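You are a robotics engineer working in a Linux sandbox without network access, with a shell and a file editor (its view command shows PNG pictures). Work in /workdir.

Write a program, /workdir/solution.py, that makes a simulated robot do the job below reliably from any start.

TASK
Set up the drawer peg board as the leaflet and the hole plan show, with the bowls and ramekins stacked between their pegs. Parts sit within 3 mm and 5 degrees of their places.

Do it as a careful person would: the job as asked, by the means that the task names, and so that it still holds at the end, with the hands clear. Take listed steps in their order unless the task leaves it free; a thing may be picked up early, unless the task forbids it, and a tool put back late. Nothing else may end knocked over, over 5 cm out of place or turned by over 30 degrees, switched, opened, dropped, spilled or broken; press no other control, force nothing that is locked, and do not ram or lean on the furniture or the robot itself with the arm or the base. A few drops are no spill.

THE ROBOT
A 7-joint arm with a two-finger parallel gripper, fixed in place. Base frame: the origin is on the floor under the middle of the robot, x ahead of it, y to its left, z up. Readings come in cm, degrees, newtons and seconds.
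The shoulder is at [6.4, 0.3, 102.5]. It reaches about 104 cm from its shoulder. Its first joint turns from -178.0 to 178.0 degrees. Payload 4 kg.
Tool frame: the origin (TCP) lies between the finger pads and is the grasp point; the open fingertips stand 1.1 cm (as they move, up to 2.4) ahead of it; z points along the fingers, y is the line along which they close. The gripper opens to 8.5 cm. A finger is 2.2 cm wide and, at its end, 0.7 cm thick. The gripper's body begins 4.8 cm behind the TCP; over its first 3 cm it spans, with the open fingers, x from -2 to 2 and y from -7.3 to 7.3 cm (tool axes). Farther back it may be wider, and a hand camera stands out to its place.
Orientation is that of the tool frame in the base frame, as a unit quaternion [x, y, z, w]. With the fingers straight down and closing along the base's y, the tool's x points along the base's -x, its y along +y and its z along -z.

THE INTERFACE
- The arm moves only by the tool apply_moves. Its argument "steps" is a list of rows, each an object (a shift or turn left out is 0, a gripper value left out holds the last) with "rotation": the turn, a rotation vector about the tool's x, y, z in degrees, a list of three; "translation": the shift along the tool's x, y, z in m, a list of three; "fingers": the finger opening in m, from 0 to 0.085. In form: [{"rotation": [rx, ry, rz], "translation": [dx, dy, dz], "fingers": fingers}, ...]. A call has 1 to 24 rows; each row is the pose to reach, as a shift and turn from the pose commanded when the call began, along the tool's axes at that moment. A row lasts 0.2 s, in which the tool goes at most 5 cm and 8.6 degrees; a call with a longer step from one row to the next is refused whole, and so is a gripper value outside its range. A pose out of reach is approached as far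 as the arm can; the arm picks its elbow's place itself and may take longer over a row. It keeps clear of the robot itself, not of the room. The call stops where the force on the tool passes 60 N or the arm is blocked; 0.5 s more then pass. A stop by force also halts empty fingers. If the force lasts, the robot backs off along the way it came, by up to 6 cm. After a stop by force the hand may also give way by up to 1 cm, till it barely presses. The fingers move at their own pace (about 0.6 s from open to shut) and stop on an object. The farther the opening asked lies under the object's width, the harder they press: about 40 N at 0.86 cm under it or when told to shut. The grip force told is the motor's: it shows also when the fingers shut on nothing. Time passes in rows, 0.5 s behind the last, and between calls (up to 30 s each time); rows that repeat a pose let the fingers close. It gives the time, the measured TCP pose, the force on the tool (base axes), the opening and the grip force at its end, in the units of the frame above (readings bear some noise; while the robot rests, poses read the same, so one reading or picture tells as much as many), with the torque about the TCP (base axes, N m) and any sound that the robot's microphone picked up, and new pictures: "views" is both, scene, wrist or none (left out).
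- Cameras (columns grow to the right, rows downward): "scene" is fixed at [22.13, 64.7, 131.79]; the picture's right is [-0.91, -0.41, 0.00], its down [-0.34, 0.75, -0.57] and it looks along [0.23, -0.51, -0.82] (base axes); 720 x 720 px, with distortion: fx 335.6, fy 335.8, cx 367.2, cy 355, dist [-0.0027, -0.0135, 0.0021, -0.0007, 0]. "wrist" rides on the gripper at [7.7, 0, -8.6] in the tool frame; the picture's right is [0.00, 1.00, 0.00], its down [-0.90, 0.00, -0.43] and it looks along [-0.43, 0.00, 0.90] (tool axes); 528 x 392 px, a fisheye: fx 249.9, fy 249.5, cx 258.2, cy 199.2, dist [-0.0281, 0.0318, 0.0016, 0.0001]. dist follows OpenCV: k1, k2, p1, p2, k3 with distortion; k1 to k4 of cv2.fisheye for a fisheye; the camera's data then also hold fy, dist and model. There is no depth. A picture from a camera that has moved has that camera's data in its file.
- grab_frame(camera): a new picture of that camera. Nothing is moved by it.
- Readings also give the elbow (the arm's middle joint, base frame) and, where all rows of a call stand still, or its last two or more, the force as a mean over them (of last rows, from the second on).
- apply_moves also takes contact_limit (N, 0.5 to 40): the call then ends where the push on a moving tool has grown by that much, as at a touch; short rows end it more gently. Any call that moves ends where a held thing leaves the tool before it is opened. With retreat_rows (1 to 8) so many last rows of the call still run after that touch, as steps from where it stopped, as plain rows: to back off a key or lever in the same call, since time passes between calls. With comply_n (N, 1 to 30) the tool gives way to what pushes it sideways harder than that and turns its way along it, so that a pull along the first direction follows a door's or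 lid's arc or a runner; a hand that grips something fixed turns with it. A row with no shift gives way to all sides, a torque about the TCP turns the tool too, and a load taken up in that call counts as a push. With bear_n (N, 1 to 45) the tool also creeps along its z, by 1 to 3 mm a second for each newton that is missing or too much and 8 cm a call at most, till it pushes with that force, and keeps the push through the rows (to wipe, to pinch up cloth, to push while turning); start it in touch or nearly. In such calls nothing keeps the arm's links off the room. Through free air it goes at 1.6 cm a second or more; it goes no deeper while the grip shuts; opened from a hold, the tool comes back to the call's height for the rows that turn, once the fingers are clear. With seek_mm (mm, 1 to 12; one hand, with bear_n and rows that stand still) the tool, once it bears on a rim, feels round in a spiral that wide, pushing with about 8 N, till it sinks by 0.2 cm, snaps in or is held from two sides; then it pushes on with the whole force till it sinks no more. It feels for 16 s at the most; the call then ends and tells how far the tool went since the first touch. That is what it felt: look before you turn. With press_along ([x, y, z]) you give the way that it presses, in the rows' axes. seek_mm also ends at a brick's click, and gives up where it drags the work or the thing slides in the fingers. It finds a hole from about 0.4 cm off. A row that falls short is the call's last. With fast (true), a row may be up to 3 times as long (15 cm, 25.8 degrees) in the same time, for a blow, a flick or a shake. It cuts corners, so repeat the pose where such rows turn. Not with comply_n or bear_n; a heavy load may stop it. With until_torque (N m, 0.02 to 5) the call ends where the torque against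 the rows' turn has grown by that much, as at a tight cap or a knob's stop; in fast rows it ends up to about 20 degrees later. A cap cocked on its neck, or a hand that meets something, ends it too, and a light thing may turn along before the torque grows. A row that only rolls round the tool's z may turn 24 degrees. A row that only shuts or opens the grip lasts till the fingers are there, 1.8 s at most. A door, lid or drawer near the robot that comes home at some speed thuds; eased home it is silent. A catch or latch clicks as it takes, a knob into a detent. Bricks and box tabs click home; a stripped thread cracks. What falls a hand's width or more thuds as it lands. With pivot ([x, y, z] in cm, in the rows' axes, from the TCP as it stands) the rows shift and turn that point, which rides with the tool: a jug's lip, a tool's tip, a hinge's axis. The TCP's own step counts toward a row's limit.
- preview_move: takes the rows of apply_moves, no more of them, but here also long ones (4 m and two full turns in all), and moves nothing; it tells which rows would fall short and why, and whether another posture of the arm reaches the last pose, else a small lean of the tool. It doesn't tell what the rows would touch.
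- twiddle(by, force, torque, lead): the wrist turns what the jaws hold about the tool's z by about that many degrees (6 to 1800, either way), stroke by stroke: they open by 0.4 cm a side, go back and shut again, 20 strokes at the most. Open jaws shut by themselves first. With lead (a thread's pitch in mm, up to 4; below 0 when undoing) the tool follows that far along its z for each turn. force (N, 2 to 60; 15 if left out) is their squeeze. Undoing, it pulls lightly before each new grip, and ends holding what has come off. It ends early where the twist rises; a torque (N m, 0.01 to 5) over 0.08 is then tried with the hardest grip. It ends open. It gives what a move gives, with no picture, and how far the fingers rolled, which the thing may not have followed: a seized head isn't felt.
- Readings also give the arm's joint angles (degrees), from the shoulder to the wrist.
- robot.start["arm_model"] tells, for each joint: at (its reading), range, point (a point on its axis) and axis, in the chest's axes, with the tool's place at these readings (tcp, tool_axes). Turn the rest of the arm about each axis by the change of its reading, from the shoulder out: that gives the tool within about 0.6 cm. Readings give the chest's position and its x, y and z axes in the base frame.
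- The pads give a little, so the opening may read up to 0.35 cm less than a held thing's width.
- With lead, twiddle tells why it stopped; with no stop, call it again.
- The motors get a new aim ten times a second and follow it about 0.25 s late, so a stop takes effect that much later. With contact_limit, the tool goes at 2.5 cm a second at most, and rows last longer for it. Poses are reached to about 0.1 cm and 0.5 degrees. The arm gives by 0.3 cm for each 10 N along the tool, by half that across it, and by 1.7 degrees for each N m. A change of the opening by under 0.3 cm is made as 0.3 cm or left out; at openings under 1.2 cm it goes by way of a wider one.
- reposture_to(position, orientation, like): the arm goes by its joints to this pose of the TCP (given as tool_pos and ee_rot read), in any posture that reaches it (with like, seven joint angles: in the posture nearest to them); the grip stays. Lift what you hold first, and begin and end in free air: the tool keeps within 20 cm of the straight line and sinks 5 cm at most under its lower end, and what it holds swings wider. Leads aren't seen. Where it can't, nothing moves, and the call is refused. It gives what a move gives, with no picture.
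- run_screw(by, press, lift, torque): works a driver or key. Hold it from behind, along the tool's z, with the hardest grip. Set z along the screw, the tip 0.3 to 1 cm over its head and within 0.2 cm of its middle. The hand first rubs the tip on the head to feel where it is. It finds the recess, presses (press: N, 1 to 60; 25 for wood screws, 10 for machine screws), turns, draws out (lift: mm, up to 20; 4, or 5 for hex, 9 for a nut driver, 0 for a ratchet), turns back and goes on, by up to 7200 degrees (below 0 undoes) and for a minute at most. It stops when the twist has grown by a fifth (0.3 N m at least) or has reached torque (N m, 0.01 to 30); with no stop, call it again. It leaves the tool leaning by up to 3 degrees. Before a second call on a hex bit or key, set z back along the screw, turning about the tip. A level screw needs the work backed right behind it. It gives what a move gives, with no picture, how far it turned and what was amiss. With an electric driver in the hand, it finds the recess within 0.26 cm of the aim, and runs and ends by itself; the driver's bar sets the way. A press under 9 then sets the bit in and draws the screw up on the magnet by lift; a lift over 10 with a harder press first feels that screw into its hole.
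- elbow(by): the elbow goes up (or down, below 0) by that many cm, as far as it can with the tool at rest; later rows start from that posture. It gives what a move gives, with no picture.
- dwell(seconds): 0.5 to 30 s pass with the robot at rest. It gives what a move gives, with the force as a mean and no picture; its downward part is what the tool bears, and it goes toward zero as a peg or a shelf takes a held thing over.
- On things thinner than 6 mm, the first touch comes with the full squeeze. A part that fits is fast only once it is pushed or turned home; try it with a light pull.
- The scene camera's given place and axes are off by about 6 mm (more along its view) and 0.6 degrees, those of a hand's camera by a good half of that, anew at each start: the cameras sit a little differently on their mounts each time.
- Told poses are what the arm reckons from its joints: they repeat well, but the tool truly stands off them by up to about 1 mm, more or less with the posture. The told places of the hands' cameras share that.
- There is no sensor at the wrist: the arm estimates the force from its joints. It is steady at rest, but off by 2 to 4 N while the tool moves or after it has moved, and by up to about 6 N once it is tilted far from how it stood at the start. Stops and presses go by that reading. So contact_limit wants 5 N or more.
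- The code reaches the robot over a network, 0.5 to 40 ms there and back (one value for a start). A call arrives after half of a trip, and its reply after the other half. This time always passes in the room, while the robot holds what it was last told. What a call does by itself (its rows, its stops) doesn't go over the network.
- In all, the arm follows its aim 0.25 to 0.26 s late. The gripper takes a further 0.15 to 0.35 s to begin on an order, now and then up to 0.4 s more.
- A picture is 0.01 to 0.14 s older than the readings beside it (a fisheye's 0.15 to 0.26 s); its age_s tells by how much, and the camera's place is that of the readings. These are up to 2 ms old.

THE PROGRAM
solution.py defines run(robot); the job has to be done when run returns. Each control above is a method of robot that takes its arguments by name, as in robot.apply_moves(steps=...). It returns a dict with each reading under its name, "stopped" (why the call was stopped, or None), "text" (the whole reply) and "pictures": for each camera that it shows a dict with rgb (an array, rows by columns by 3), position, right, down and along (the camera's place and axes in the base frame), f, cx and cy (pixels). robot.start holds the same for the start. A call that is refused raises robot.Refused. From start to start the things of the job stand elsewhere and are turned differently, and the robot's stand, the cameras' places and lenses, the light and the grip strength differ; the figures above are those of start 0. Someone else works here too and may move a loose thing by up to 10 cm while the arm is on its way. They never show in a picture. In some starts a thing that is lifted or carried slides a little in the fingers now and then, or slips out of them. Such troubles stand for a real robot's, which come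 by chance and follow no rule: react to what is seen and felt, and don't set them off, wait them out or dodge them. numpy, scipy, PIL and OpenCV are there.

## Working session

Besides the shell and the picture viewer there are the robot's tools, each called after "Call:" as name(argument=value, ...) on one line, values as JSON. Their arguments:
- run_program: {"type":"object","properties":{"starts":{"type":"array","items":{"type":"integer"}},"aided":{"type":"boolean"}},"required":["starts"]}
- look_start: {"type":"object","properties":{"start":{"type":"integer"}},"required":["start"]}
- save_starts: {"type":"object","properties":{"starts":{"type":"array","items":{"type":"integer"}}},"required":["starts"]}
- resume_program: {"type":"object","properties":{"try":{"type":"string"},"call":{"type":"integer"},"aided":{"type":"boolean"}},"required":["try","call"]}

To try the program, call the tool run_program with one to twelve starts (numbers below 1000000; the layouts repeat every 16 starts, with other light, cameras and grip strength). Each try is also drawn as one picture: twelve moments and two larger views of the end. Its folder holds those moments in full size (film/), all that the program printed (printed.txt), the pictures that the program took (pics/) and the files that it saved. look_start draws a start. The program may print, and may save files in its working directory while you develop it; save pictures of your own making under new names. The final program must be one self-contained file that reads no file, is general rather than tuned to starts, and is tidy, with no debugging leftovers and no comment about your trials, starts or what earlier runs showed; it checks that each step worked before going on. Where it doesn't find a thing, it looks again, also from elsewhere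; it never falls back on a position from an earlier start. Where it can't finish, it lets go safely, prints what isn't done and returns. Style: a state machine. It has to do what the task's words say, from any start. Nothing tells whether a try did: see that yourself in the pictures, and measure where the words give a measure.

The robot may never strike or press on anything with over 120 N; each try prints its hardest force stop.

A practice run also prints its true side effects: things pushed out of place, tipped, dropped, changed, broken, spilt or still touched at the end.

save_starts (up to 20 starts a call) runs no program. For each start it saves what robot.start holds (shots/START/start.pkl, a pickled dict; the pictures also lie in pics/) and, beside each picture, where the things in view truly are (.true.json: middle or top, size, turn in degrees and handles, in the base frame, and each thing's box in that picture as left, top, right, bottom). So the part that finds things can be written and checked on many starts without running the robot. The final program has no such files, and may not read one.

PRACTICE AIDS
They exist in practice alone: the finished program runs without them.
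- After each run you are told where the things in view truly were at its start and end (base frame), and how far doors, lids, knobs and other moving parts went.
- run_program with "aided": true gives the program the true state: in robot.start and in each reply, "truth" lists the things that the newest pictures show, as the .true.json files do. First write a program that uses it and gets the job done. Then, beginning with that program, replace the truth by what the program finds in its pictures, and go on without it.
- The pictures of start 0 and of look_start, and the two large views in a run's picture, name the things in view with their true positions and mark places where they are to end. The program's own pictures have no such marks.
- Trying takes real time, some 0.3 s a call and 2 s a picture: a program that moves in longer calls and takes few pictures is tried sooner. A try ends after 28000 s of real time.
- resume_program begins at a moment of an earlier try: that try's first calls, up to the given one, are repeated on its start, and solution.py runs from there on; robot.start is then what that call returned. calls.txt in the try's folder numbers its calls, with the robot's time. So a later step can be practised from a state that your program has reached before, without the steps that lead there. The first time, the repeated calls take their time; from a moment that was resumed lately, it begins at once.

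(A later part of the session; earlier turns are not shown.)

Call:
run_program(starts=[300,301,302,303,304,305,306,307,308,309,310,311])

```text
start 300: the program ran to its end; ended at 3427 s after 1697 calls; force stops 0; side effects: none; picture: runs/036_start300/film.png
truly, at the start (base frame, cm): drawer peg board middle [51.6, 11.0, 74.7], turned -91.0 degrees; drawer peg middle [32.5, 31.7, 78.9], turned -88.0 degrees; drawer peg middle [32.6, 27.5, 78.9], turned -88.0 degrees; drawer peg middle [32.7, 23.3, 78.9], turned -88.0 degrees; drawer peg middle [32.8, 19.1, 78.9], turned -88.0 degrees; drawer peg middle [32.9, 14.9, 78.9], turned -88.0 degrees; drawer peg middle [33.0, 10.7, 78.9], turned -88.0 degrees; drawer peg middle [33.2, 6.5, 78.9], turned -88.0 degrees; drawer peg middle [33.3, 2.3, 78.9], turned -88.0 degrees; drawer peg middle [33.4, -1.9, 78.9], turned -88.0 degrees; drawer peg middle [33.5, -6.1, 78.9], turned -88.0 degrees; drawer peg middle [33.6, -10.3, 78.9], turned -88.0 degrees; drawer peg middle [33.7, -14.5, 78.9], turned -88.0 degrees; blue dessert bowl middle [44.5, 38.5, 76.6], turned -90.0 degrees; blue dessert bowl middle [57.9, 37.8, 76.6], turned -89.0 degrees; teal dip bowl middle [45.4, -15.2, 76.0], turned -11.0 degrees
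truly, at the end (base frame, cm): drawer peg board middle [51.6, 11.0, 74.7], turned -91.0 degrees; drawer peg middle [51.6, -1.0, 79.0], turned 160.0 degrees; drawer peg middle [51.6, 26.7, 83.2], turned -31.0 degrees; drawer peg middle [59.8, 37.7, 75.0], turned 30.0 degrees; drawer peg middle [52.0, 15.0, 79.0], turned 145.0 degrees; drawer peg middle [38.0, 13.5, 75.0], turned -26.0 degrees; drawer peg middle [53.0, 27.7, 79.2], turned 13.0 degrees; drawer peg middle [51.9, 10.9, 79.0], turned -104.0 degrees; drawer peg middle [51.7, 3.0, 79.0], turned -35.0 degrees; drawer peg middle [59.7, 2.8, 79.0], turned -27.0 degrees; drawer peg middle [43.6, -0.9, 79.0], turned -18.0 degrees; drawer peg middle [47.7, 3.0, 79.0], turned -40.0 degrees; drawer peg middle [47.5, -4.9, 79.0], turned -63.0 degrees; blue dessert bowl middle [47.2, 19.8, 78.1], turned 50.0 degrees; blue dessert bowl middle [53.1, -27.9, 76.6], turned 123.0 degrees; teal dip bowl middle [55.8, 6.9, 77.5], turned -145.0 degrees
  setback EXAMINE ('peg', 'A4') -> CHOOSE call 1026
   relay to [39.  2.  1.]
   slid peg 0.81 1039
   setback RELEASE ('peg', 'A4') -> CHOOSE call 1047
   moved peg None
   setback APPROACH ('peg', 'A4') -> SURVEY call 1051
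   moved peg None
   setback APPROACH ('peg', 'A4') -> SURVEY call 1139
   moved peg None
   setback APPROACH ('peg', 'C1') -> SURVEY call 1206
   miss depth -0.03
   setback INSERT ('peg', 'C4') -> INSERT call 1282
   miss depth 0.04
   setback INSERT ('peg', 'C4') -> INSERT call 1289
   miss depth 0.01
   setback INSERT ('peg', 'C4') -> INSERT call 1295
   miss depth 0.04
   setback INSERT ('peg', 'C4') -> INSERT call 1302
   miss depth 0.05
   setback INSERT ('peg', 'C4') -> INSERT call 1307
   miss depth -0.01
   setback INSERT ('peg', 'C4') -> INSERT call 1314
   miss depth 0.06
   setback INSERT ('peg', 'C4') -> INSERT call 1322
   setback CHOOSE ('peg', 'C7') -> SURVEY call 1329
   setback CHOOSE ('peg', 'C7') -> SURVEY call 1410
   miss depth -1.11
   setback INSERT ('peg', 'C1') -> INSERT call 1468
   miss depth 0.04
   setback INSERT ('peg', 'C1') -> INSERT call 1475
   miss depth 0.04
   setback INSERT ('peg', 'C1') -> INSERT call 1483
   miss depth 0.02
   setback INSERT ('peg', 'C1') -> INSERT call 1490
   miss depth -0.94
   setback INSERT ('peg', 'C1') -> INSERT call 1496
   miss depth 0.02
   setback INSERT ('peg', 'C1') -> INSERT call 1502
   setback CHOOSE ('peg', 'C7') -> SURVEY call 1530
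   miss depth -2.46
   setback INSERT ('peg', 'C1') -> INSERT call 1589
   setback CHECK_PEG ('peg', 'C1') -> SURVEY call 1599
   moved peg None
   setback APPROACH ('peg', 'A1') -> SURVEY call 1646
   examined [15.34 -1.07 -1.31] 72 133 0.59 []
   moved peg None
   setback APPROACH ('peg', 'A1') -> SURVEY call 1696
b0:13,-1,-4 b1:23,-0,-2 b1:2,3,-1 t0:-1,-1,-0 t1:15,-3,-1 t1:4,-2,-1 t2:-17,2,1 t2:-0,-1,3 r0:-4,-3,-15 r1:10,-25,-55
r1:-2,-15,-58 r2:8,6,6 b1:1,1,-1 t2:0,-1,3 r2:8,5,1 b1:3,1,-2 t2:-0,-1,3 r2:9,6,3 b1:0,1,-1 t2:-1,-1,4
r2:9,5,2 b1:27,11,-1 b1:-2,8,1 t2:-1,-1,1 r2:9,5,2 b0:0,0,0 t2:-0,-1,1 r2:9,6,3 b0:25,3,-1 t2:-1,-1,1
r2:10,8,4 b0:49,-35,-4 b0:35,3,-5 b0:2,-1,-5 t2:0,-1,0 r2:10,7,5 b0:1,-1,-3 t2:-1,-1,2 r2:9,6,4 b0:1,-2,-4
t2:-0,-2,3 r2:9,7,3 b0:-9,-10,-3 t2:-1,-2,1 r2:9,5,3 b0:-9,-9,-6 t2:0,-2,2 r2:8,5,3 b0:-10,-8,-4 t2:-0,-2,4
r2:10,5,0 t2:1,-1,1 r2:10,7,1 t2:-0,-2,1 r2:10,5,2
PRINT Not done: peg in A1, peg in C1, peg in A4, peg in C7, peg in E5, peg in E7, peg in B7, peg in B9, peg in C8, blue bowl 1, blue bowl 2.

start 301: the simulator could not run this start; take another

start 302: the simulator could not run this start; take another

start 303: the program did not end by itself; ended at 817 s after 456 calls; force stops 0; side effects: none; picture: runs/036_start303/film.png
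truly, at the start (base frame, cm): drawer peg board middle [53.5, 45.1, 74.7], turned -48.0 degrees; drawer peg middle [25.8, 45.7, 78.9], turned -49.0 degrees; drawer peg middle [28.6, 42.5, 78.9], turned -49.0 degrees; drawer peg middle [31.3, 39.3, 78.9], turned -49.0 degrees; drawer peg middle [34.1, 36.1, 78.9], turned -49.0 degrees; drawer peg middle [36.8, 33.0, 78.9], turned -49.0 degrees; drawer peg middle [39.5, 29.8, 78.9], turned -49.0 degrees; drawer peg middle [42.3, 26.6, 78.9], turned -49.0 degrees; drawer peg middle [45.0, 23.4, 78.9], turned -49.0 degrees; drawer peg middle [47.8, 20.2, 78.9], turned -49.0 degrees; drawer peg middle [50.5, 17.1, 78.9], turned -49.0 degrees; drawer peg middle [53.3, 13.9, 78.9], turned -49.0 degrees; drawer peg middle [56.0, 10.7, 78.9], turned -49.0 degrees; blue dessert bowl middle [25.5, 58.7, 76.6], turned -45.0 degrees; blue dessert bowl middle [38.5, 69.5, 76.6], turned -53.0 degrees; teal dip bowl middle [66.4, 20.6, 76.0], turned -42.0 degrees
truly, at the end (base frame, cm): drawer peg board middle [53.5, 45.1, 74.7], turned -48.0 degrees; drawer peg middle [43.0, 57.1, 79.0], turned -59.0 degrees; drawer peg middle [37.0, 51.7, 79.0], turned -84.0 degrees; drawer peg middle [59.7, 50.6, 79.0], turned -65.0 degrees; drawer peg middle [51.0, 48.2, 79.0], turned -120.0 degrees; drawer peg middle [45.1, 42.8, 79.0], turned -114.0 degrees; drawer peg middle [53.8, 45.2, 79.0], turned -49.0 degrees; drawer peg middle [59.1, 39.3, 79.0], turned 16.0 degrees; drawer peg middle [65.1, 44.7, 79.0], turned -38.0 degrees; drawer peg middle [55.9, 31.0, 79.0], turned 12.0 degrees; drawer peg middle [56.2, 36.7, 79.0], turned 2.0 degrees; drawer peg middle [61.5, 30.7, 79.0], turned -9.0 degrees; drawer peg middle [61.9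, 36.4, 79.0], turned -79.0 degrees; blue dessert bowl middle [44.1, 49.9, 78.1], turned -29.0 degrees; blue dessert bowl middle [44.2, 49.9, 79.2], turned -106.0 degrees; teal dip bowl middle [59.5, 44.9, 77.5], turned 26.0 degrees
   slid ramekin 0.21 367

start 304: the simulator could not run this start; take another

start 305: the simulator could not run this start; take another

start 306: the program ran to its end; ended at 2927 s after 1416 calls; force stops 2, the hardest at 60 N; side effects: none; picture: runs/036_start306/film.png
truly, at the start (base frame, cm): drawer peg board middle [47.7, 31.4, 74.7], turned -44.0 degrees; drawer peg middle [14.9, 36.4, 78.9], turned -42.0 degrees; drawer peg middle [18.0, 33.6, 78.9], turned -42.0 degrees; drawer peg middle [21.1, 30.7, 78.9], turned -42.0 degrees; drawer peg middle [24.2, 27.9, 78.9], turned -42.0 degrees; drawer peg middle [27.3, 25.1, 78.9], turned -42.0 degrees; drawer peg middle [30.4, 22.3, 78.9], turned -42.0 degrees; drawer peg middle [33.5, 19.4, 78.9], turned -42.0 degrees; drawer peg middle [36.6, 16.6, 78.9], turned -42.0 degrees; drawer peg middle [39.7, 13.8, 78.9], turned -42.0 degrees; drawer peg middle [42.8, 11.0, 78.9], turned -42.0 degrees; drawer peg middle [46.0, 8.1, 78.9], turned -42.0 degrees; drawer peg middle [49.1, 5.3, 78.9], turned -42.0 degrees; blue dessert bowl middle [23.3, 47.2, 76.6], turned -54.0 degrees; blue dessert bowl middle [34.2, 57.3, 76.6], turned 41.0 degrees; teal dip bowl middle [60.5, 8.8, 76.0], turned -45.0 degrees
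truly, at the end (base frame, cm): drawer peg board middle [47.7, 31.4, 74.7], turned -44.0 degrees; drawer peg middle [56.6, 23.3, 79.0], turned -143.0 degrees; drawer peg middle [56.8, 17.6, 79.0], turned -127.0 degrees; drawer peg middle [36.4, 42.6, 79.0], turned -157.0 degrees; drawer peg middle [30.9, 36.9, 79.0], turned -99.0 degrees; drawer peg middle [51.0, 23.1, 79.0], turned -59.0 degrees; drawer peg middle [45.1, 34.3, 79.0], turned 20.0 degrees; drawer peg middle [39.6, 28.6, 79.0], turned 28.0 degrees; drawer peg middle [48.0, 31.6, 79.0], turned -70.0 degrees; drawer peg middle [54.2, 26.6, 79.2], turned 31.0 degrees; drawer peg middle [53.8, 38.3, 79.9], turned -8.0 degrees; drawer peg middle [50.3, 26.5, 76.5], turned -134.0 degrees; drawer peg middle [51.1, 17.5, 79.0], turned -34.0 degrees; blue dessert bowl middle [37.9, 35.6, 78.1], turned 117.0 degrees; blue dessert bowl middle [37.9, 35.6, 79.2], turned -22.0 degrees; teal dip bowl middle [53.7, 32.1, 77.5], turned -167.0 degrees
mined [15.1  -0.72 -1.18] 110 -42 0.66 []
   examined [ 1.08  9.87 -0.57] 39 25 0.42 []
   setback EXAMINE ('peg', 'C7') -> CHOOSE call 949
   setback CHOOSE ('peg', 'C7') -> SURVEY call 949
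   moved peg None
   setback APPROACH ('peg', 'C4') -> SURVEY call 995
   moved peg None
   setback APPROACH ('peg', 'C4') -> SURVEY call 1062
   examined [-14.04   0.53   2.07] 91 16 0.5 []
   setback EXAMINE ('peg', 'C1') -> CHOOSE call 1109
   examined [2.2  9.61 1.03] 74 14 0.39 []
   setback EXAMINE ('peg', 'C1') -> CHOOSE call 1113
   examined [13.48 -1.94 -1.19] 83 123 0.57 []
   moved peg None
   setback APPROACH ('peg', 'C1') -> SURVEY call 1120
   examined [15.42 -1.24 -0.41] 68 134 0.47 []
   setback EXAMINE ('peg', 'C7') -> CHOOSE call 1184
   examined [ 1.98  8.52 -0.31] 125 166 0.27 []
   setback EXAMINE ('peg', 'C7') -> CHOOSE call 1188
   miss depth -2.63
   setback INSERT ('peg', 'C7') -> INSERT call 1205
   miss depth 0.05
   setback INSERT ('peg', 'C7') -> INSERT call 1212
   miss depth 0.22
   setback INSERT ('peg', 'C7') -> INSERT call 1219
   setback CHECK_PEG ('peg', 'C7') -> SURVEY call 1228
   setback CHECK_DISH ('teal bowl', 1) -> CHOOSE call 1268
   setback CHECK_DISH ('teal bowl', 0) -> CHOOSE call 1272
   examined [-14.02   0.63   1.8 ] 80 16 0.46 []
   setback EXAMINE ('peg', 'C1') -> CHOOSE call 1291
   examined [ 4.72 -1.97  0.98] 90 -1 0.89 []
   examined [7.98 0.92 4.14] 10 -87 0.55 []
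   moved peg None
   setback APPROACH ('peg', 'C1') -> SURVEY call 1304
   setback CHECK_DISH ('teal bowl', 1) -> CHOOSE call 1344
   setback CHECK_DISH ('teal bowl', 0) -> CHOOSE call 1348
   moved peg None
   setback APPROACH ('peg', 'C4') -> SURVEY call 1376
   setback CHECK_DISH ('teal bowl', 1) -> CHOOSE call 1415
b0:-4,3,-7 b1:15,-3,-6 b1:0,-2,-4 t0:-7,5,-7 t1:11,4,-3 t2:29,21,-1 t2:-1,16,1 t2:-0,-5,1 r0:4,6,-4 r1:-12,16,17
r2:-8,6,18 b1:1,-1,-6 t2:-0,-4,-1 r2:-7,7,18 b1:0,-2,-5 t2:-1,-4,1 r2:-4,7,16 b1:-0,-1,-7 t2:1,-5,5 r2:-3,8,20
b1:1,-2,-5 t2:-0,-5,1 r2:-3,7,19 b1:-0,-2,-6 t2:-1,-5,1 r2:-4,7,19 b1:-0,-1,-6 t2:0,-6,2 r2:-10,6,15 b1:-1,-1,-6
t2:2,-6,4 r2:-6,7,17 b1:1,-1,-6 t2:-0,-6,3 r2:1,7,18 b1:0,-2,-5 t2:0,-6,3 r2:-5,5,10 b1:0,-2,-5 t2:1,-6,3
r2:-3,7,11 b1:0,-2,-7 t2:2,-7,4 r2:-4,7,23 b1:0,-2,-5 t1:-42,77,108 t0:-19,46,34 r2:49,-23,5 r2:20,3,9 b1:-0,-1,-8
t1:-24,52,100 t0:-4,0,0 r2:15,5,17 b1:-0,-2,-6 t1:-40,74,117
PRINT Not done: peg in C1, peg in C4, peg in C7, peg in E5, peg in E7, peg in B7, peg in B9, peg in C8, teal bowl 2, teal bowl 3.

start 307: the simulator could not run this start; take another

start 308: the program ran to its end; ended at 3395 s after 1485 calls; force stops 0; side effects: none; picture: runs/036_start308/film.png
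truly, at the start (base frame, cm): drawer peg board middle [41.5, 49.5, 74.7], turned -45.0 degrees; drawer peg middle [9.1, 49.7, 78.9], turned -43.0 degrees; drawer peg middle [12.2, 46.9, 78.9], turned -43.0 degrees; drawer peg middle [15.3, 44.0, 78.9], turned -43.0 degrees; drawer peg middle [18.4, 41.2, 78.9], turned -43.0 degrees; drawer peg middle [21.5, 38.3, 78.9], turned -43.0 degrees; drawer peg middle [24.6, 35.5, 78.9], turned -43.0 degrees; drawer peg middle [27.6, 32.6, 78.9], turned -43.0 degrees; drawer peg middle [30.7, 29.8, 78.9], turned -43.0 degrees; drawer peg middle [33.8, 27.0, 78.9], turned -43.0 degrees; drawer peg middle [36.9, 24.1, 78.9], turned -43.0 degrees; drawer peg middle [40.0, 21.3, 78.9], turned -43.0 degrees; drawer peg middle [43.1, 18.4, 78.9], turned -43.0 degrees; blue dessert bowl middle [15.9, 61.6, 76.6], turned -44.0 degrees; blue dessert bowl middle [29.3, 75.1, 76.6], turned -44.0 degrees; teal dip bowl middle [52.1, 22.6, 76.0], turned -57.0 degrees
truly, at the end (base frame, cm): drawer peg board middle [41.5, 49.5, 74.7], turned -45.0 degrees; drawer peg middle [50.1, 41.1, 79.0], turned -145.0 degrees; drawer peg middle [13.4, 65.0, 75.0], turned -6.0 degrees; drawer peg middle [55.9, 9.2, 75.0], turned 101.0 degrees; drawer peg middle [48.7, 49.0, 81.3], turned -76.0 degrees; drawer peg middle [38.9, 52.5, 79.0], turned -82.0 degrees; drawer peg middle [33.2, 46.8, 79.0], turned -90.0 degrees; drawer peg middle [24.8, 55.5, 79.0], turned -44.0 degrees; drawer peg middle [47.4, 55.3, 79.0], turned -50.0 degrees; drawer peg middle [47.4, 44.0, 79.0], turned 18.0 degrees; drawer peg middle [62.7, 23.5, 75.0], turned -147.0 degrees; drawer peg middle [44.5, 35.5, 79.0], turned 30.0 degrees; drawer peg middle [44.5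, 41.1, 79.0], turned -30.0 degrees; blue dessert bowl middle [31.8, 53.8, 78.1], turned -35.0 degrees; blue dessert bowl middle [31.9, 54.0, 79.2], turned -38.0 degrees; teal dip bowl middle [47.3, 49.8, 77.5], turned 108.0 degrees
hort
   setback INSERT ('peg', 'C1') -> RECOVER call 1169
   halted: the arm fell short
   setback RECOVER ('peg', 'C1') -> RECOVER call 1170
   halted: the arm fell short
   setback INSERT ('peg', 'C1') -> RECOVER call 1177
   halted: the arm fell short
   setback RECOVER ('peg', 'C1') -> RECOVER call 1178
   halted: the arm fell short
   setback INSERT ('peg', 'C1') -> RECOVER call 1185
   halted: the arm fell short
   setback RECOVER ('peg', 'C1') -> RECOVER call 1186
   halted: the arm fell short
   setback INSERT ('peg', 'C1') -> RECOVER call 1193
   halted: the arm fell short
   setback RECOVER ('peg', 'C1') -> RECOVER call 1194
   setback CHECK_PEG ('peg', 'C1') -> SURVEY call 1209
   examined [-16.34   5.98   0.98] 90 -55 0.89 []
   relay to [33.   -3.   -0.52]
   setback RELEASE ('peg', 'A1') -> CHOOSE call 1286
   miss depth 0.14
   setback INSERT ('peg', 'A1') -> INSERT call 1300
   examined [-20.35   3.42   0.98] 90 -43 0.83 []
   relay to [ 39.   -18.    -0.52]
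   setback RELEASE ('peg', 'C1') -> CHOOSE call 1329
   examined [-24.98   4.54  -0.52] 90 27 1.0 []
   relay to [-31.    -9.    -0.52]
   setback RELEASE ('peg', 'C1') -> CHOOSE call 1352
   examined [-31.35  -9.12  -0.52] 90 -50 1.0 []
   relay to [-31.    -9.    -0.52]
   setback RELEASE ('peg', 'C1') -> CHOOSE call 1374
   examined [-30.63  -8.55  -0.52] 90 -51 1.0 []
   relay to [-31.    -9.    -0.52]
   setback RELEASE ('peg', 'C1') -> CHOOSE call 1396
   examined [-31.12  -8.97  -0.52] 90 -51 1.0 []
   relay to [-31.    -9.    -0.52]
   setback RELEASE ('peg', 'C1') -> CHOOSE call 1418
   examined [-30.95  -8.83  -0.52] 90 -51 1.0 []
   relay to [-31.    -9.    -0.52]
   setback RELEASE ('peg', 'C1') -> CHOOSE call 1440
   examined [-31.52  -9.34  -0.52] 90 -51 1.0 []
   relay to [-31.    -9.    -0.52]
   setback RELEASE ('peg', 'C1') -> CHOOSE call 1462
   examined [-31.03  -8.97  -0.52] 90 -51 1.0 []
   relay to [-31.    -9.    -0.52]
   setback RELEASE ('peg', 'C1') -> CHOOSE call 1484
b0:5,-3,-4 b0:6,-3,-4 b1:-14,5,-0 t0:-0,13,-8 t1:-7,32,-2 t1:-9,11,-4 t2:6,19,-2 t2:2,-5,1 r0:-0,5,-5 r1:1,4,-1
b1:-14,5,-0 b1:-0,1,1 t2:4,-5,1 r1:-1,4,-0 b1:-1,2,-1 t2:5,-4,2 r1:-6,1,-18 b1:-1,3,-0 t2:-48,3,-1 t2:-4,0,1
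r1:2,2,0 b1:15,-19,-2 b1:3,1,1 t2:-4,1,1 r1:3,2,4 b1:2,1,1 t2:-5,1,-2 r1:3,4,2 b1:2,2,-1 t2:-5,-0,-0
r1:2,5,1 b1:2,-0,0 t2:-4,-0,-4 r1:3,5,2 b1:16,-11,-2 b1:-2,10,0 t2:-8,-0,-1 r1:3,4,1
PRINT Not done: peg in C1, peg in C5, peg in E5, peg in E7, peg in B7, peg in B9, ramekin 3.

start 309: the simulator could not run this start; take another

start 310: the simulator could not run this start; take another

start 311: the program ran to its end; ended at 2679 s after 1314 calls; force stops 0; side effects: none; picture: runs/036_start311/film.png
truly, at the start (base frame, cm): drawer peg board middle [45.3, 52.5, 74.7], turned -46.0 degrees; drawer peg middle [8.5, 58.3, 78.9], turned -43.0 degrees; drawer peg middle [11.6, 55.4, 78.9], turned -43.0 degrees; drawer peg middle [14.7, 52.6, 78.9], turned -43.0 degrees; drawer peg middle [17.7, 49.7, 78.9], turned -43.0 degrees; drawer peg middle [20.8, 46.9, 78.9], turned -43.0 degrees; drawer peg middle [23.9, 44.0, 78.9], turned -43.0 degrees; drawer peg middle [27.0, 41.1, 78.9], turned -43.0 degrees; drawer peg middle [30.1, 38.3, 78.9], turned -43.0 degrees; drawer peg middle [33.1, 35.4, 78.9], turned -43.0 degrees; drawer peg middle [36.2, 32.6, 78.9], turned -43.0 degrees; drawer peg middle [39.3, 29.7, 78.9], turned -43.0 degrees; drawer peg middle [42.4, 26.9, 78.9], turned -43.0 degrees; blue dessert bowl middle [19.3, 66.0, 76.6], turned -47.0 degrees; blue dessert bowl middle [30.1, 76.2, 76.6], turned -51.0 degrees; teal dip bowl middle [50.3, 20.7, 76.0], turned -54.0 degrees
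truly, at the end (base frame, cm): drawer peg board middle [45.4, 52.5, 74.7], turned -46.0 degrees; drawer peg middle [53.8, 44.1, 79.0], turned -162.0 degrees; drawer peg middle [53.7, 38.4, 79.0], turned -113.0 degrees; drawer peg middle [48.2, 44.2, 79.0], turned -110.0 degrees; drawer peg middle [35.8, 57.4, 80.0], turned -162.0 degrees; drawer peg middle [28.7, 58.7, 79.0], turned 10.0 degrees; drawer peg middle [42.8, 55.6, 79.0], turned -141.0 degrees; drawer peg middle [37.0, 49.9, 79.0], turned -112.0 degrees; drawer peg middle [34.4, 65.2, 79.2], turned -3.0 degrees; drawer peg middle [66.6, 18.5, 75.0], turned -74.0 degrees; drawer peg middle [51.1, 47.0, 79.0], turned 13.0 degrees; drawer peg middle [29.0, 64.9, 76.1], turned 53.0 degrees; drawer peg middle [48.1, 38.5, 79.0], turned -36.0 degrees; blue dessert bowl middle [35.7, 56.7, 78.1], turned -24.0 degrees; blue dessert bowl middle [35.7, 56.5, 79.2], turned -104.0 degrees; teal dip bowl middle [51.3, 52.6, 77.5], turned 24.0 degrees
peg', 'C1') -> INSERT call 844
   setback CHECK_PEG ('peg', 'C1') -> SURVEY call 854
   examined [-16.89   0.91   4.24] 16 -45 0.94 []
   examined [15.15 -0.89 -0.48] 68 142 0.59 []
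   moved peg None
   setback APPROACH ('peg', 'C1') -> SURVEY call 944
   examined [15.29 -0.62 -1.85] 69 135 0.63 []
   miss depth 0.02
   setback INSERT ('peg', 'C1') -> INSERT call 1006
   miss depth 0.01
   setback INSERT ('peg', 'C4') -> INSERT call 1029
   miss depth -0.07
   setback INSERT ('peg', 'C4') -> INSERT call 1036
   miss depth 0.05
   setback INSERT ('peg', 'C4') -> INSERT call 1043
   miss depth 0.0
   setback INSERT ('peg', 'C4') -> INSERT call 1051
   miss depth 0.05
   setback INSERT ('peg', 'C4') -> INSERT call 1059
   miss depth 0.03
   setback INSERT ('peg', 'C4') -> INSERT call 1066
   miss depth 0.02
   setback INSERT ('peg', 'C4') -> INSERT call 1072
   miss depth 0.03
   setback INSERT ('peg', 'C4') -> INSERT call 1077
   miss depth 0.04
   setback INSERT ('peg', 'C4') -> CARRY call 1084
   miss depth 0.06
   setback INSERT ('peg', 'C4') -> INSERT call 1092
   miss depth -0.02
   setback INSERT ('peg', 'C4') -> INSERT call 1098
   setback CHOOSE ('peg', 'C7') -> SURVEY call 1108
   miss depth -0.03
   setback INSERT ('peg', 'C5') -> INSERT call 1168
   miss depth -2.46
   setback INSERT ('peg', 'C5') -> INSERT call 1171
   miss depth -1.38
   setback INSERT ('peg', 'C5') -> INSERT call 1176
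   setback CHECK_PEG ('peg', 'C5') -> SURVEY call 1186
   examined [-13.03   0.85   1.39] 107 14 0.45 []
   setback EXAMINE ('peg', 'C1') -> CHOOSE call 1264
   examined [ 5.19 -6.13  0.98] 90 74 0.97 []
   relay to [39.   -9.   -0.52]
   setback RELEASE ('peg', 'C1') -> CHOOSE call 1286
   examined [15.49 -1.2  -0.32] 65 133 0.53 []
   halted: the arm fell short
   setback INSERT ('peg', 'C1') -> RECOVER call 1302
   halted: the arm fell short
   setback RECOVER ('peg', 'C1') -> RECOVER call 1303
   halted: the arm fell short
   setback INSERT ('peg', 'C1') -> RECOVER call 1310
b0:-3,4,-1 b1:-3,13,-0 t0:-5,3,2 t1:-4,11,2 t2:-3,8,7 r0:-16,4,-11 r0:-16,4,-12 r1:-5,-8,2 r2:-2,5,2 b1:-2,13,0
t2:-2,8,7 r2:-2,4,3 b1:-2,12,-0 t2:-6,1,8 r2:-0,5,1 b1:-2,13,1 t2:-6,0,6 r2:-2,4,2 b1:-3,12,1 t2:-6,1,8
r2:-1,4,5 b1:23,-3,0 b1:3,-2,1 t2:-6,1,4 r2:-2,4,7 b1:4,-2,1 t2:-7,1,6 r2:-3,4,6 b1:-5,-6,1 t2:-6,1,6
r2:-2,3,5 b1:-5,-8,3 t2:-18,1,8 t2:-5,2,6 r2:-5,4,10
PRINT Not done: peg in C1, peg in C5, peg in C7, peg in E5, peg in E7, peg in B7, peg in B9.
   halted: the arm fell short
```

```bash
cd /workdir; for s in 300 303 306 308 311; do echo "== $s"; grep -n -E "^survey:|setback|halted" runs/036_start$s/log.txt | head -8 | cut -c1-150; done; ls -la runs/036_start303; tail -5 runs/036_start303/log.txt | cut -c1-250; free -m
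```

```text
== 300
62:survey: seated 0 stacked [0, 0, 0] loose PPPPPPPPPPPPBBTTTRRR
948:survey: seated 1 stacked [2, 3, 3] loose PPPPPPPPPPP
1053:   setback APPROACH ('peg', 'C4') -> SURVEY call 573
1137:survey: seated 4 stacked [2, 3, 3] loose PPPPPPPP
1231:   setback CHOOSE ('peg', 'C7') -> SURVEY call 651
1333:survey: seated 2 stacked [2, 3, 3] loose PPPPPPPPP
1431:   setback INSERT ('peg', 'A1') -> INSERT call 731
1441:   setback INSERT ('peg', 'A1') -> INSERT call 736
== 303
== 306
60:survey: seated 0 stacked [0, 0, 0] loose PPPPPPPPPPPPBBTTTRRR
440:   setback INSERT ('peg', 'C8') -> INSERT call 223
453:   setback INSERT ('peg', 'C8') -> INSERT call 228
927:survey: seated 6 stacked [2, 3, 3] loose PPPPPP
997:   setback APPROACH ('peg', 'C4') -> SURVEY call 548
1084:survey: seated 5 stacked [2, 3, 3] loose PPPPPPp
1124:   setback EXAMINE ('peg', 'C1') -> CHOOSE call 595
1132:   setback APPROACH ('peg', 'C1') -> SURVEY call 598
== 308
60:survey: seated 0 stacked [0, 0, 0] loose PPPPPPPPPPPPBBTTTRRR
258:   setback INSERT ('peg', 'C7') -> INSERT call 125
509:   halted: stopped in row 5: the held thing left the tool; the commanded pose is now the measured one
510:   setback GRASP ('blue bowl', 1) -> RECOVER call 265
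547:survey: seated 12 stacked [1, 0, 0] loose BTTTRRR
853:   setback APPROACH ('ramekin', 2) -> SURVEY call 481
945:survey: seated 4 stacked [2, 3, 2] loose RPPPPPPPp
1065:   setback APPROACH ('peg', 'C4') -> SURVEY call 575
== 311
60:survey: seated 0 stacked [0, 0, 0] loose PPPPPPPPPPPPBBTTTRRR
682:   setback NUDGE ('ramekin', 0) -> CHECK_DISH call 379
848:survey: seated 7 stacked [2, 3, 3] loose PPPPP
967:   setback INSERT ('peg', 'E7') -> INSERT call 523
977:   setback INSERT ('peg', 'E7') -> INSERT call 528
987:   setback INSERT ('peg', 'E7') -> INSERT call 533
997:   setback INSERT ('peg', 'E7') -> INSERT call 538
1007:   setback INSERT ('peg', 'E7') -> INSERT call 543
total 1420
drwxr-xr-x  4 agent agent    4096 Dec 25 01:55 .
drwxr-xr-x 90 agent agent    4096 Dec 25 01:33 ..
-rw-r--r--  1 agent agent   10854 Jan  1  1970 calls.txt
drwxr-xr-x  2 agent agent    4096 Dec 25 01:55 film
-rw-r--r--  1 agent agent 1296026 Jan  1  1970 film.png
drwxr-xr-x  2 agent agent   12288 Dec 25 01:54 pics
-rw-r--r--  1 agent agent      25 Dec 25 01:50 printed.txt
-rw-r--r--  1 agent agent  112775 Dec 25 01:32 solution.py
               total        used        free      shared  buff/cache   available
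Mem:            3984         405        3361          13         471        3579
Swap:              0           0           0grep: runs/036_start303/log.txt: No such file or directory
tail: cannot open 'runs/036_start303/log.txt' for reading: No such file or directory
```

```bash
cd /workdir; ls -ld --time-style=full-iso runs/036* | cut -c24-; ls -l --time-style=full-iso runs/036*/printed.txt runs/036*/log.pkl | cut -c24-; sed -n 900,962p runs/036_start300/log.txt | grep -v "^  \[" | cut -c1-170; tail -4 runs/036_start303/calls.txt | cut -c1-200; dmesg 2>/dev/null | tail -5; diff <(sed -n '/^def peg_near/,/^def dish_near/p' tmp/src_021/48_survey.py) <(sed -n '/^def peg_near/,/^def dish_near/p' src/48_survey.py)
```

```text
t 4096 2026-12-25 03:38:41.308746348 +0000 runs/036_start300
t 4096 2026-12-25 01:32:48.389085541 +0000 runs/036_start301
t 4096 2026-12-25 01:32:21.769086737 +0000 runs/036_start302
t 4096 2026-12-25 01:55:55.245023259 +0000 runs/036_start303
t 4096 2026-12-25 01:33:23.465083966 +0000 runs/036_start304
t 4096 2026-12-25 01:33:23.405083969 +0000 runs/036_start305
t 4096 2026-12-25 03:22:24.240790227 +0000 runs/036_start306
t 4096 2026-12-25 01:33:20.349084106 +0000 runs/036_start307
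t 4096 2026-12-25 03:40:23.568741756 +0000 runs/036_start308
t 4096 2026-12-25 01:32:17.477086930 +0000 runs/036_start309
t 4096 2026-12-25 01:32:51.649085395 +0000 runs/036_start310
t 4096 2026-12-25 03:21:06.392793723 +0000 runs/036_start311
t 384863175 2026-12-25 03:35:53.812753870 +0000 runs/036_start300/log.pkl
t      3729 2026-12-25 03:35:49.264754074 +0000 runs/036_start300/printed.txt
t       577 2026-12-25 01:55:31.741024315 +0000 runs/036_start301/printed.txt
t      1074 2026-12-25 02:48:22.448881922 +0000 runs/036_start302/printed.txt
t        25 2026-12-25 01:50:41.965037328 +0000 runs/036_start303/printed.txt
t       499 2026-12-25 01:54:35.817026826 +0000 runs/036_start304/printed.txt
t        52 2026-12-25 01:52:44.865031809 +0000 runs/036_start305/printed.txt
t 351030155 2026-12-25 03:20:05.640796452 +0000 runs/036_start306/log.pkl
t      4525 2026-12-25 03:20:02.072796612 +0000 runs/036_start306/printed.txt
t        81 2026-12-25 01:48:22.265043602 +0000 runs/036_start307/printed.txt
t 316346496 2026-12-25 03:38:04.108748019 +0000 runs/036_start308/log.pkl
t      4424 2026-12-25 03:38:00.588748177 +0000 runs/036_start308/printed.txt
t         0 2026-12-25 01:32:17.453403758 +0000 runs/036_start309/printed.txt
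t      1275 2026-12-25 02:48:33.200881439 +0000 runs/036_start310/printed.txt
t 291368099 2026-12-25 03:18:46.216800018 +0000 runs/036_start311/log.pkl
t      3685 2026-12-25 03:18:45.800800037 +0000 runs/036_start311/printed.txt
   peg near [43.59 -0.94 83.39] [0.05 0.02 0.08] 0.68 [0.95 1.   1.   1.   1.  ]
   peg near [47.7   3.01 83.39] [ 0.04 -0.02  0.11] 0.66 [1.   0.82 0.91 0.64 0.77]
   peg near [51.68 -0.88 83.39] [-0.04 -0.14  0.16] 0.63 [0.55 1.   0.86 0.95 0.  ]
   peg near [51.95 10.92 83.39] [-0.   -0.03  0.09] 0.77 [0.77 0.82 0.85 0.73 0.91]
   peg near [51.69  3.25 83.39] [-0.01 -0.02 -0.02] 0.71 [0.36 0.14 0.23 0.   0.77]
   peg near [52.35 26.91 83.39] [0.01 0.03 0.14] 0.74 [0.9  0.95 1.   1.   1.  ]
   peg near [51.94 15.01 83.39] [ 0.02 -0.06  0.1 ] 0.82 [0.48 0.59 0.45 0.55 0.11]
   peg near [47.64 -4.83 83.39] [-0.05 -0.15  0.1 ] 0.68 [0.59 1.   0.73 1.   0.82]
   leaning [-20.23 -19.86  -0.11] 0.0949046 False
   leaning [-16.05 -19.65  -0.08] 0.12864417 False
   leaning [ 25.89 -17.62  -0.04] 0.12950155 False
   leaning [-11.85 -19.45  -0.08] 0.16503203 False
   leaning [ -7.65 -19.25  -0.07] 0.13100182 False
   leaning [ -3.44 -19.05  -0.12] 0.15518057 False
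   leaning [ 21.73 -17.8    0.03] 0.16036887 False
   leaning [  0.73 -18.82  -0.04] 0.1465201 False
   leaning [  4.93 -18.62  -0.  ] 0.15707153 False
   leaning [ 17.53 -18.    -0.05] 0.14833024 False
   leaning [ 13.33 -18.21  -0.05] 0.19657439 False
   leaning [  9.12 -18.43  -0.04] 0.1764862 False
   leaning [-16.  -8.   0.] 0.6641251 (0.7773863828380437, array([0.86, 0.72, 0.67, 0.82, 0.6 ]))
   leaning [-16.   0.   0.] 0.7027599 (0.24680547292245333, array([0.92, 0.91, 0.67, 0.67, 0.47]))
   leaning [-4. -0.  0.] 0.66161907 (0.38535391213206704, array([0.77, 0.54, 0.7 , 0.58, 0.36]))
   leaning [0. 0. 0.] 0.6962877 (0.5703795504971864, array([0.92, 0.67, 0.9 , 0.84, 0.77]))
   leaning [8. 0. 0.] 0.7114387 (0.42740152539725607, array([0.59, 0.14, 1.  , 0.93, 0.53]))
   leaning [-0.  8.  0.] 0.7222641 (0.24860570244618171, array([0.63, 0.67, 0.67, 1.  , 0.9 ]))
   leaning [8. 8. 0.] 0.71500343 (0.260062170193176, array([0.8 , 0.59, 0.67, 0.85, 0.88]))
   leaning [12. -8.  0.] 0.62379307 (0.3298236264691714, array([1.  , 0.89, 0.6 , 0.97, 1.  ]))
   leaning [ 8. -4.  0.] 0.6401299 (0.11583423844796094, array([0.88, 1.  , 0.91, 0.67, 0.85]))
   leaning [16. -4.  0.] 0.65271807 (0.12260391244029888, array([0.76, 0.64, 0.8 , 0.67, 0.37]))
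   leaning [12.  0.  0.] 0.6470894 (0.1710043607945021, array([0.75, 0.57, 0.88, 0.87, 0.83]))
   bar [16.08 -0.16  0.73] 0.47 [15.21 -0.56 -0.62] 110 [0.29 0.09 0.44 0.46 0.44]
   bar [15.85 -4.83  0.73] 0.44 [15.18 -4.61 -0.06] 100 [0.22 0.22 0.29 0.45]
   bar [-11.31   2.23   0.73] 0.41 [-11.94   1.48  -0.25] 89 [0.2  0.26 0.39 0.3  0.37]
   bar [-17.21  -2.57   0.73] 0.4 [-16.21  -3.06   1.21] 107 [0.46 0.34 0.33 0.  ]
   bar [8.2  9.34 0.73] 0.39 [6.28 8.78 1.84] 80 [0.33 0.22 0.13 0.29 0.22]
survey: seated 1 stacked [2, 3, 3] loose PPPPPPPPPPP
     peg [-16.07  -8.     7.97] 1 [0.86 0.72 0.67 0.82 0.6 ]
     peg [-16.01   0.06   8.01] 0 [0.92 0.91 0.67 0.67 0.47]
     peg [-3.99 -0.03  8.02] 0 [0.77 0.54 0.7  0.58 0.36]
     peg [ 0.07 -0.03  8.01] 1 [0.92 0.67 0.9  0.84 0.77]
     peg [ 8.01 -0.02  8.04] 0 [0.59 0.14 1.   0.93 0.53]
     peg [-0.    8.    8.04] 0 [0.63 0.67 0.67 1.   0.9 ]
     peg [8.04 8.02 8.  ] 0 [0.8  0.59 0.67 0.85 0.88]
     peg [12.05 -8.04  8.02] 0 [1.   0.89 0.6  0.97 1.  ]
     peg [ 8.06 -4.02  8.07] 0 [0.88 1.   0.91 0.67 0.85]
     peg [16.02 -3.99  8.02] 0 [0.76 0.64 0.8  0.67 0.37]
     peg [12.01 -0.    8.04] 0 [0.75 0.57 0.88 0.87 0.83]
## CHOOSE ('ramekin', 2)
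## CHECK_DISH ('blue bowl', 1)
453 812.4 s preview_move
454 814.5 s apply_moves
455 814.6 s preview_move
456 816.7 s apply_moves
2,4c2,4
<     """The peg that stands at about this place, or None. It is judged by its top, which nothing hides."""
<     views = best_views(views, peg, 5)
<     if not views:
---
>     """The peg that stands at about this place, or None. It is judged by its colour and by its top, which nothing hides."""
>     near = best_views(views, peg, 5)
>     if not near:
6,10c6,10
<     fitted = fit_part(views, peg, (0.3, 0.3, 0.1, 0, 0, 0))
<     shown = [shares[1] > 0.45 and brownness(view, fitted, (0.0, 0.7, 1.4, 2.1)) > 0.4
<              for view, shares in zip(views, fitted.shares)]
<     dbg("   peg near", peg.top, fitted.top - peg.top, shown, fitted.shares[:, 1])  # dbg
<     return fitted if sum(shown) >= min(2, len(views)) and np.linalg.norm(fitted.top - peg.top) < 0.5 else None
---
>     fitted = fit_part(near, peg, (0.3, 0.3, 0.1, 0, 0, 0))
>     brown, _ = brown_map(views, fitted.top - np.arange(0.5, PEG.height)[:, None] * UP)
>     dbg("   peg near", peg.top, fitted.top - peg.top, brown.mean(), fitted.shares[:, 1])  # dbg
>     shown = np.sort(fitted.shares[:, 1])[-2:].mean() > 0.62 and brown.mean() > 0.8
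>     return fitted if shown and np.linalg.norm(fitted.top - peg.top) < 0.5 else None
```

```bash
cd /workdir; for s in 301 302 304 305 307 310; do echo "== $s $(wc -l < runs/036_start$s/calls.txt)"; head -8 runs/036_start$s/printed.txt | cut -c1-150; done; grep -l "data/" tmp/*.py | head; ls runs/021*/log.pkl; df -h /workdir | tail -1; cat src/30_colour.py src/25_hand.py; sed -n '/^class View/,/^def /p' src/10_geometry.py
```

```text
== 301 
   halted: stopped in row 5: the held thing left the tool; the commanded pose is now the measured one
   setback GRASP ('teal bowl', 1) -> RECOVER call 355
   miss depth -0.0
   setback INSERT ('peg', 'C4') -> INSERT call 431
   miss depth 0.03
   setback INSERT ('peg', 'C4') -> INSERT call 437
   miss depth 0.04
   setback INSERT ('peg', 'C4') -> INSERT call 444
== 302 
   miss depth -0.9
   setback INSERT ('peg', 'C7') -> INSERT call 124
   slid ramekin 0.17 393
   setback CHOOSE ('peg', 'C7') -> SURVEY call 548
   miss depth -0.04
   setback INSERT ('peg', 'C4') -> INSERT call 642
   setback CHOOSE ('peg', 'C7') -> SURVEY call 650
   examined [14.48 -1.68  0.29] 75 136 0.57 []
== 304 
   halted: stopped in row 5: the held thing left the tool; the commanded pose is now the measured one
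   setback CARRY ('peg', 'E5') -> RECOVER call 140
   setback CHOOSE ('peg', 'C8') -> SURVEY call 253
   setback CHOOSE ('peg', 'C8') -> SURVEY call 284
   moved peg None
   setback APPROACH ('peg', 'C8') -> SURVEY call 306
   moved peg None
   setback APPROACH ('peg', 'C8') -> SURVEY call 328
== 305 
   slid blue bowl 0.25 269
   slid ramekin 0.19 412
== 307 
   slid blue bowl 0.22 237
   slid blue bowl 0.38 263
   slid teal bowl 0.46 305
== 310 
   setback CHOOSE ('peg', 'C7') -> SURVEY call 532
   setback CHOOSE ('peg', 'C7') -> SURVEY call 609
   moved peg None
   setback APPROACH ('peg', 'E7') -> SURVEY call 709
   examined [15.47 -1.37  0.5 ] 60 136 0.66 []
   miss depth -2.27
   setback INSERT ('peg', 'C1') -> INSERT call 788
   miss depth 0.24
tmp/lib.py
tmp/t63.py
tmp/t67.py
tmp/t68.py
runs/021_start208/log.pkl
runs/021_start209/log.pkl
runs/021_start210/log.pkl
runs/021_start212/log.pkl
runs/021_start215/log.pkl
runs/021_start217/log.pkl
runs/021_start219/log.pkl
runs/021_start223/log.pkl
/dev/vda        252G   17G   65G  20% /


def table_grey(view, board):
    """The colour of the bare table round the board, which serves as this camera's neutral."""
    local = plane_points(np.array([0.0, -0.25, -1.5]), np.eye(3), (23.0, 15.0), 2).reshape(-1, 3)
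    local = local[(np.abs(local[:, 0]) > 20.5) | (np.abs(local[:, 1]) > 13.0)]
    colours, seen = view.at(view.rgb, board.point(local))
    colours = colours[seen & (colours.min(1) > 30) & (colours.max(1) < 250)]
    tint = np.median(colours / colours[:, 1:2], axis=0)
    return tint / tint.mean()


def ramp(x, low, high):
    return np.clip((x - low) / (high - low), 0.0, 1.0)


def paint(view, grey):
    """Gives the view a soft mask and a strength image for each kind of part."""
    view.even = cv2.GaussianBlur(view.rgb, (0, 0), 0.6) / grey.astype(np.float32)
    r, g, b = cv2.split(view.even)
    soft = cv2.GaussianBlur(view.even, (0, 0), 0.7) + 4.0
    x, y = np.log(soft[..., 0] / soft[..., 1]), np.log(soft[..., 2] / soft[..., 1])
    lit = ramp(soft.max(2), 20, 32)
    view.mask = {
        "blue bowl": lit * ramp(y, 0.14, 0.26) * ramp(-x, 0.0, 0.08),
        "teal bowl": lit * ramp(-x, 0.14, 0.28) * ramp(y, -0.26, -0.16) * ramp(-y - 0.4 * x, -0.1, 0.0),
        "ramekin": lit * ramp(-y, 0.45, 0.62) * ramp(x, 0.03, 0.1) * ramp(-x - 0.12 * y, -0.36, -0.3),
        "peg": ramp(soft.max(2), 11, 17) * ramp(x + 0.35 * y, 0.05, 0.11) * ramp(y, -0.68, -0.54) * ramp(-x, -0.62, -0.5),
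    }
    view.tone = np.log(view.even + 12.0)
    view.strength = {"blue bowl": b - r, "teal bowl": g - r, "ramekin": g - 1.3 * b, "crest": r + g - 1.3 * b,
                     "peg": view.even}
    return view


def peak_place(response):
    """The exact place of the highest value in each row."""
    best = response[:, 1:-1].argmax(1) + 1
    rows = np.arange(len(response))
    left, top, right = (response[rows, best + k] for k in (-1, 0, 1))
    return best + np.clip(0.5 * (left - right) / np.minimum(left - 2 * top + right, -1e-6), -0.5, 0.5), top


def peaks(score, span, least):
    """Where an image is the highest within a square of this span, and above `least`."""
    return (score >= cv2.dilate(score, np.ones((span, span), np.uint8))) & (score > least)


WIDE = 8.5


def fingertip_reach(opening):
    """How far the fingertips stand ahead of the TCP; they swing forward as they close."""
    return np.sqrt(5.75 ** 2 - (opening / 2 - 0.57) ** 2) - 3.3


def finger_parts(opening):
    """The fingers as prisms along the tool's x: (half width, corners in y and z)."""
    y, z = opening / 2, fingertip_reach(opening)
    driver = np.array([5.5, -6.35]) + opening / 8.5 * np.array([0.7, -2.35])
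    one = [(1.1, [(y, z), (y + 0.8, z), (y + 0.8, z - 3.75), (y, z - 3.75)]),
           (1.4, [(y, z - 3.6), (y + 1.3, z - 3.3), (y + 3.1, z - 4.7), (y + 3.1, z - 5.7), (y + 0.2, z - 5.7)]),
           (1.95, [(y + 0.05, z - 3.9), (y + 1.2, z - 3.9), (2.0, -8.6), (0.6, -8.6)]),
           (1.4, [(y + 3.1, z - 4.7), driver + [1.0, 0.6], driver + [1.0, -0.7], (2.5, -9.9), (2.0, -8.6),
                  (y + 1.2, z - 3.9)])]
    return [(half, np.array(corners) * [side, 1]) for half, corners in one for side in (-1, 1)]


def prism_points(half, corners, spacing):
    """Points along all edges of a prism."""
    ring = np.concatenate([np.linspace(a, b, int(np.linalg.norm(b - a) / spacing) + 2)[:-1]
                           for a, b in zip(corners, np.roll(corners, -1, 0))])
    return np.concatenate([np.column_stack([np.full(len(ring), x), ring]) for x in (-half, 0.0, half)])


def mask_hand(view, position, axes, opening):
    """Strikes the hand and the fisheye's black corners from the view's clear sight."""
    rows, columns = np.indices(view.clear.shape)
    view.clear = (np.hypot(columns - view.middle[0], rows - view.middle[1]) < 262).astype(np.uint8)
    hidden = np.zeros_like(view.clear)
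    palm = (2.0, np.array([(-3.6, -5.9), (3.6, -5.9), (3.6, -9.5), (-3.6, -9.5)]))
    for half, corners in finger_parts(opening) + [palm]:
        pixels = view.project(position + prism_points(half, corners, 1.0) @ axes.T)
        cv2.fillConvexPoly(hidden, cv2.convexHull(np.round(pixels).astype(np.int32)), 1)
    view.clear[cv2.dilate(hidden, np.ones((3, 3), np.uint8)) > 0] = 0
    return view


@lru_cache(maxsize=None)
def hand_points(opening, camera):
    """Points all over the fingers, the hand and its camera, in the tool's frame."""
    def block(low, high):
        return np.stack(np.meshgrid(*np.linspace(low, high, 4).T), -1).reshape(-1, 3)

    fingers = [prism_points(half, corners, 0.8) for half, corners in finger_parts(opening)]
    body = [(3.75 if depth < 15 else 4.7) * circle(UP, 18) - depth * UP for depth in np.arange(7.0, 34.0, 2.0)]
    fittings = [block(np.add(camera, [-1.7, -1.6, -2.4]), np.add(camera, [2.2, 1.6, 1.2])),
                block([3.5, -1.2, -12.0], [camera[0], 1.2, -9.5]), block([-5.6, -2.5, -13.0], [-3.0, 2.5, -8.8]),
                block([3.0, -4.5, -20.0], [8.0, 4.5, -15.0])]
    return np.concatenate(fingers + body + fittings)
class View:
    """A picture with its camera; `mount` corrects the told place (turn and shift in camera axes)."""

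    def __init__(self, picture, mount=np.zeros(6)):
        self.picture = picture
        self.rgb = np.asarray(picture["rgb"], np.float32)
        u, _, vt = np.linalg.svd(np.array([picture["right"], picture["down"], picture["along"]], float).T)
        self.told_axes = u @ vt
        self.told_place = np.array(picture["position"], float)
        self.focal = np.array([picture["f"], picture.get("fy", picture["f"])], float)
        self.middle = np.array([picture["cx"], picture["cy"]], float)
        self.dist = np.zeros(5)
        told = np.asarray(picture.get("dist", []), float)
        self.dist[:len(told)] = told
        self.fisheye = picture.get("model") == "fisheye"
        self.clear = np.ones(self.rgb.shape[:2], np.uint8)
        self.set_mount(mount)

    def set_mount(self, mount):
        self.axes = self.told_axes @ spin(mount[:3])
        self.place = self.told_place + self.told_axes @ mount[3:]

    def project(self, points):
        c = (np.asarray(points, float) - self.place) @ self.axes
        k = self.dist
        if self.fisheye:
            r = np.maximum(np.hypot(c[..., 0], c[..., 1]), 1e-9)
            t = np.minimum(np.arctan2(r, c[..., 2]), 1.6)
            t2 = t * t
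            plane = c[..., :2] * (t * (1 + t2 * (k[0] + t2 * (k[1] + t2 * (k[2] + t2 * k[3])))) / r)[..., None]
        else:
            plane = c[..., :2] / np.maximum(c[..., 2:], 1e-3)
            x, y = plane[..., 0], plane[..., 1]
            r2 = np.minimum(x * x + y * y, 3.0)
            gain = 1 + r2 * (k[0] + r2 * (k[1] + r2 * k[4]))
            x, y = np.clip(x, -3, 3), np.clip(y, -3, 3)
            plane = np.stack([x * gain + 2 * k[2] * x * y + k[3] * (r2 + 2 * x * x),
                              y * gain + 2 * k[3] * x * y + k[2] * (r2 + 2 * y * y)], -1)
        return plane * self.focal + self.middle

    def at_pixels(self, image, pixels):
        """Values of an image of this view at these pixels, and which of them are in clear sight."""
        shape = pixels.shape[:-1]
        grid = np.clip(pixels, -9, 9999).astype(np.float32).reshape(-1, shape[-1], 2)
        values = cv2.remap(image, grid, None, cv2.INTER_LINEAR, borderMode=cv2.BORDER_REPLICATE)
        seen = cv2.remap(self.clear, grid, None, cv2.INTER_NEAREST) > 0
        return values.reshape(shape + image.shape[2:]), seen.reshape(shape)

    def at(self, image, points):
        return self.at_pixels(image, self.project(points))


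class Board:
    """The peg board: the top of its middle hole, and the heading from column 1 to column 9."""

    def __init__(self, centre, yaw):
        self.centre = np.array(centre, float)
        self.yaw = float(yaw)
        self.axes = turn("z", yaw)

    def point(self, local):
        return self.centre + np.asarray(local, float) @ self.axes.T

    def local(self, points):
        return (np.asarray(points, float) - self.centre) @ self.axes

    def hole(self, name):
        return self.point(GRID[9 * "ABCDE".index(name[0]) + int(name[1]) - 1])


def plane_points(centre, axes, half_size, per_cm):bash: runs/036_start301/calls.txt: No such file or directory
bash: runs/036_start302/calls.txt: No such file or directory
bash: runs/036_start304/calls.txt: No such file or directory
bash: runs/036_start305/calls.txt: No such file or directory
bash: runs/036_start307/calls.txt: No such file or directory
bash: runs/036_start310/calls.txt: No such file or directory
```

```bash
cd /workdir; cat tmp/t63.py; cat tmp/t67.py
```

```text
import sys
exec(open('/workdir/tmp/lib.py').read())
r=sys.argv[1]
L,m,B,g,V=load_run(r)
def pack(d):
    p=dict(d['pictures']['wrist']); p['rgb']=cv2.imencode('.png',p['rgb'])[1]
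    return dict(pic=p,tool_pos=d['tool_pos'],ee_rot=d['ee_rot'],opening=d['opening'])
groups=[];prev=None
for i,(t,d) in enumerate(L):
    if t in('SURVEY','EXAMINE'):
        if t!=prev or (t=='SURVEY' and len(groups[-1]['shots'])>=12 and d.get('pictures') and len(groups[-1]['shots']) in (12,18) and False): groups.append(dict(tag=t,call=i,shots=[],truth={}))
        if d.get('pictures'):
            groups[-1]['shots'].append(i)
            for x in d.get('truth',[]): groups[-1]['truth'][(x['name'],*np.round(x['centre']))]=x
    prev=t
out=[];seen=Counter()
for k,G in enumerate(groups):
    T=list(G['truth'].values())
    lying=[x for x in T if x['name']=='drawer peg' and x['tilt']>20]
    key=(G['tag'],tuple(sorted(tuple(np.round(x['centre'])) for x in lying)))
    seen[key]+=1
    if k==0 or (lying or not T) and seen[key]<=(1 if T else 3):
        sh=G['shots'][:12 if k==0 else 36]
        out.append(dict(tag=G['tag'],call=G['call'],truth=T,shots=[pack(L[i][1]) for i in sh]))
        print(r[4:],G['tag'][0],G['call'],len(G['shots']),[(np.round(B.local(x['centre']),1).tolist(),x['tilt']) for x in lying])
pickle.dump(dict(m=m,c=B.centre,y=B.yaw,g=g,groups=out),open(f'data/{r}.pkl','wb'))
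import sys
exec(open('/workdir/tmp/lib.py').read())
for r in sys.argv[1:]:
    D=pickle.load(open(f'/workdir/data/{r}.pkl','rb')); room=None
    for G in D['groups']:
        if G['tag']=='SURVEY': SG=G; continue
        _,room,_=stocked(r,D,dict(SG,shots=[])) 
        views=[unpack(s,D) for s in G['shots'][:2]]
        cam=np.mean([v.place for v in views],0)
        T=min([x for x in G['truth'] if x['name']=='drawer peg' and x['tilt']>20],key=lambda x:flat_distance(x['centre'],cam))
        c=np.array(T['centre'],float)
        views=[without(v,room.parts()) for v in views]
        raster=plane_points(np.array([*c[:2],room.board.centre[2]+.25]),np.eye(3),(8,8),3); sc,an=bars(*brown_map(views,raster),3); k=np.unravel_index(sc.argmax(),sc.shape)
        part=settle_lying(views,c+[0.3,-0.2,0.2],an[k])
        ways = [fit_part(views, way, ANY_WAY) for way in (part, part.inverted())]
        marks = [np.nansum([pin_contrast(view, way) for view in views]) + 2 * way.shares[:, :2].mean() for way in ways]
        p = ways[int(np.argmax(marks))]
        print(r[9:],G['call'],room.board.local(c).round(1),'err',p.middle-.5*p.up-c,f'lean {p.lean:.0f}/{T["tilt"]}',p.shares.mean(1),np.array(marks))
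```

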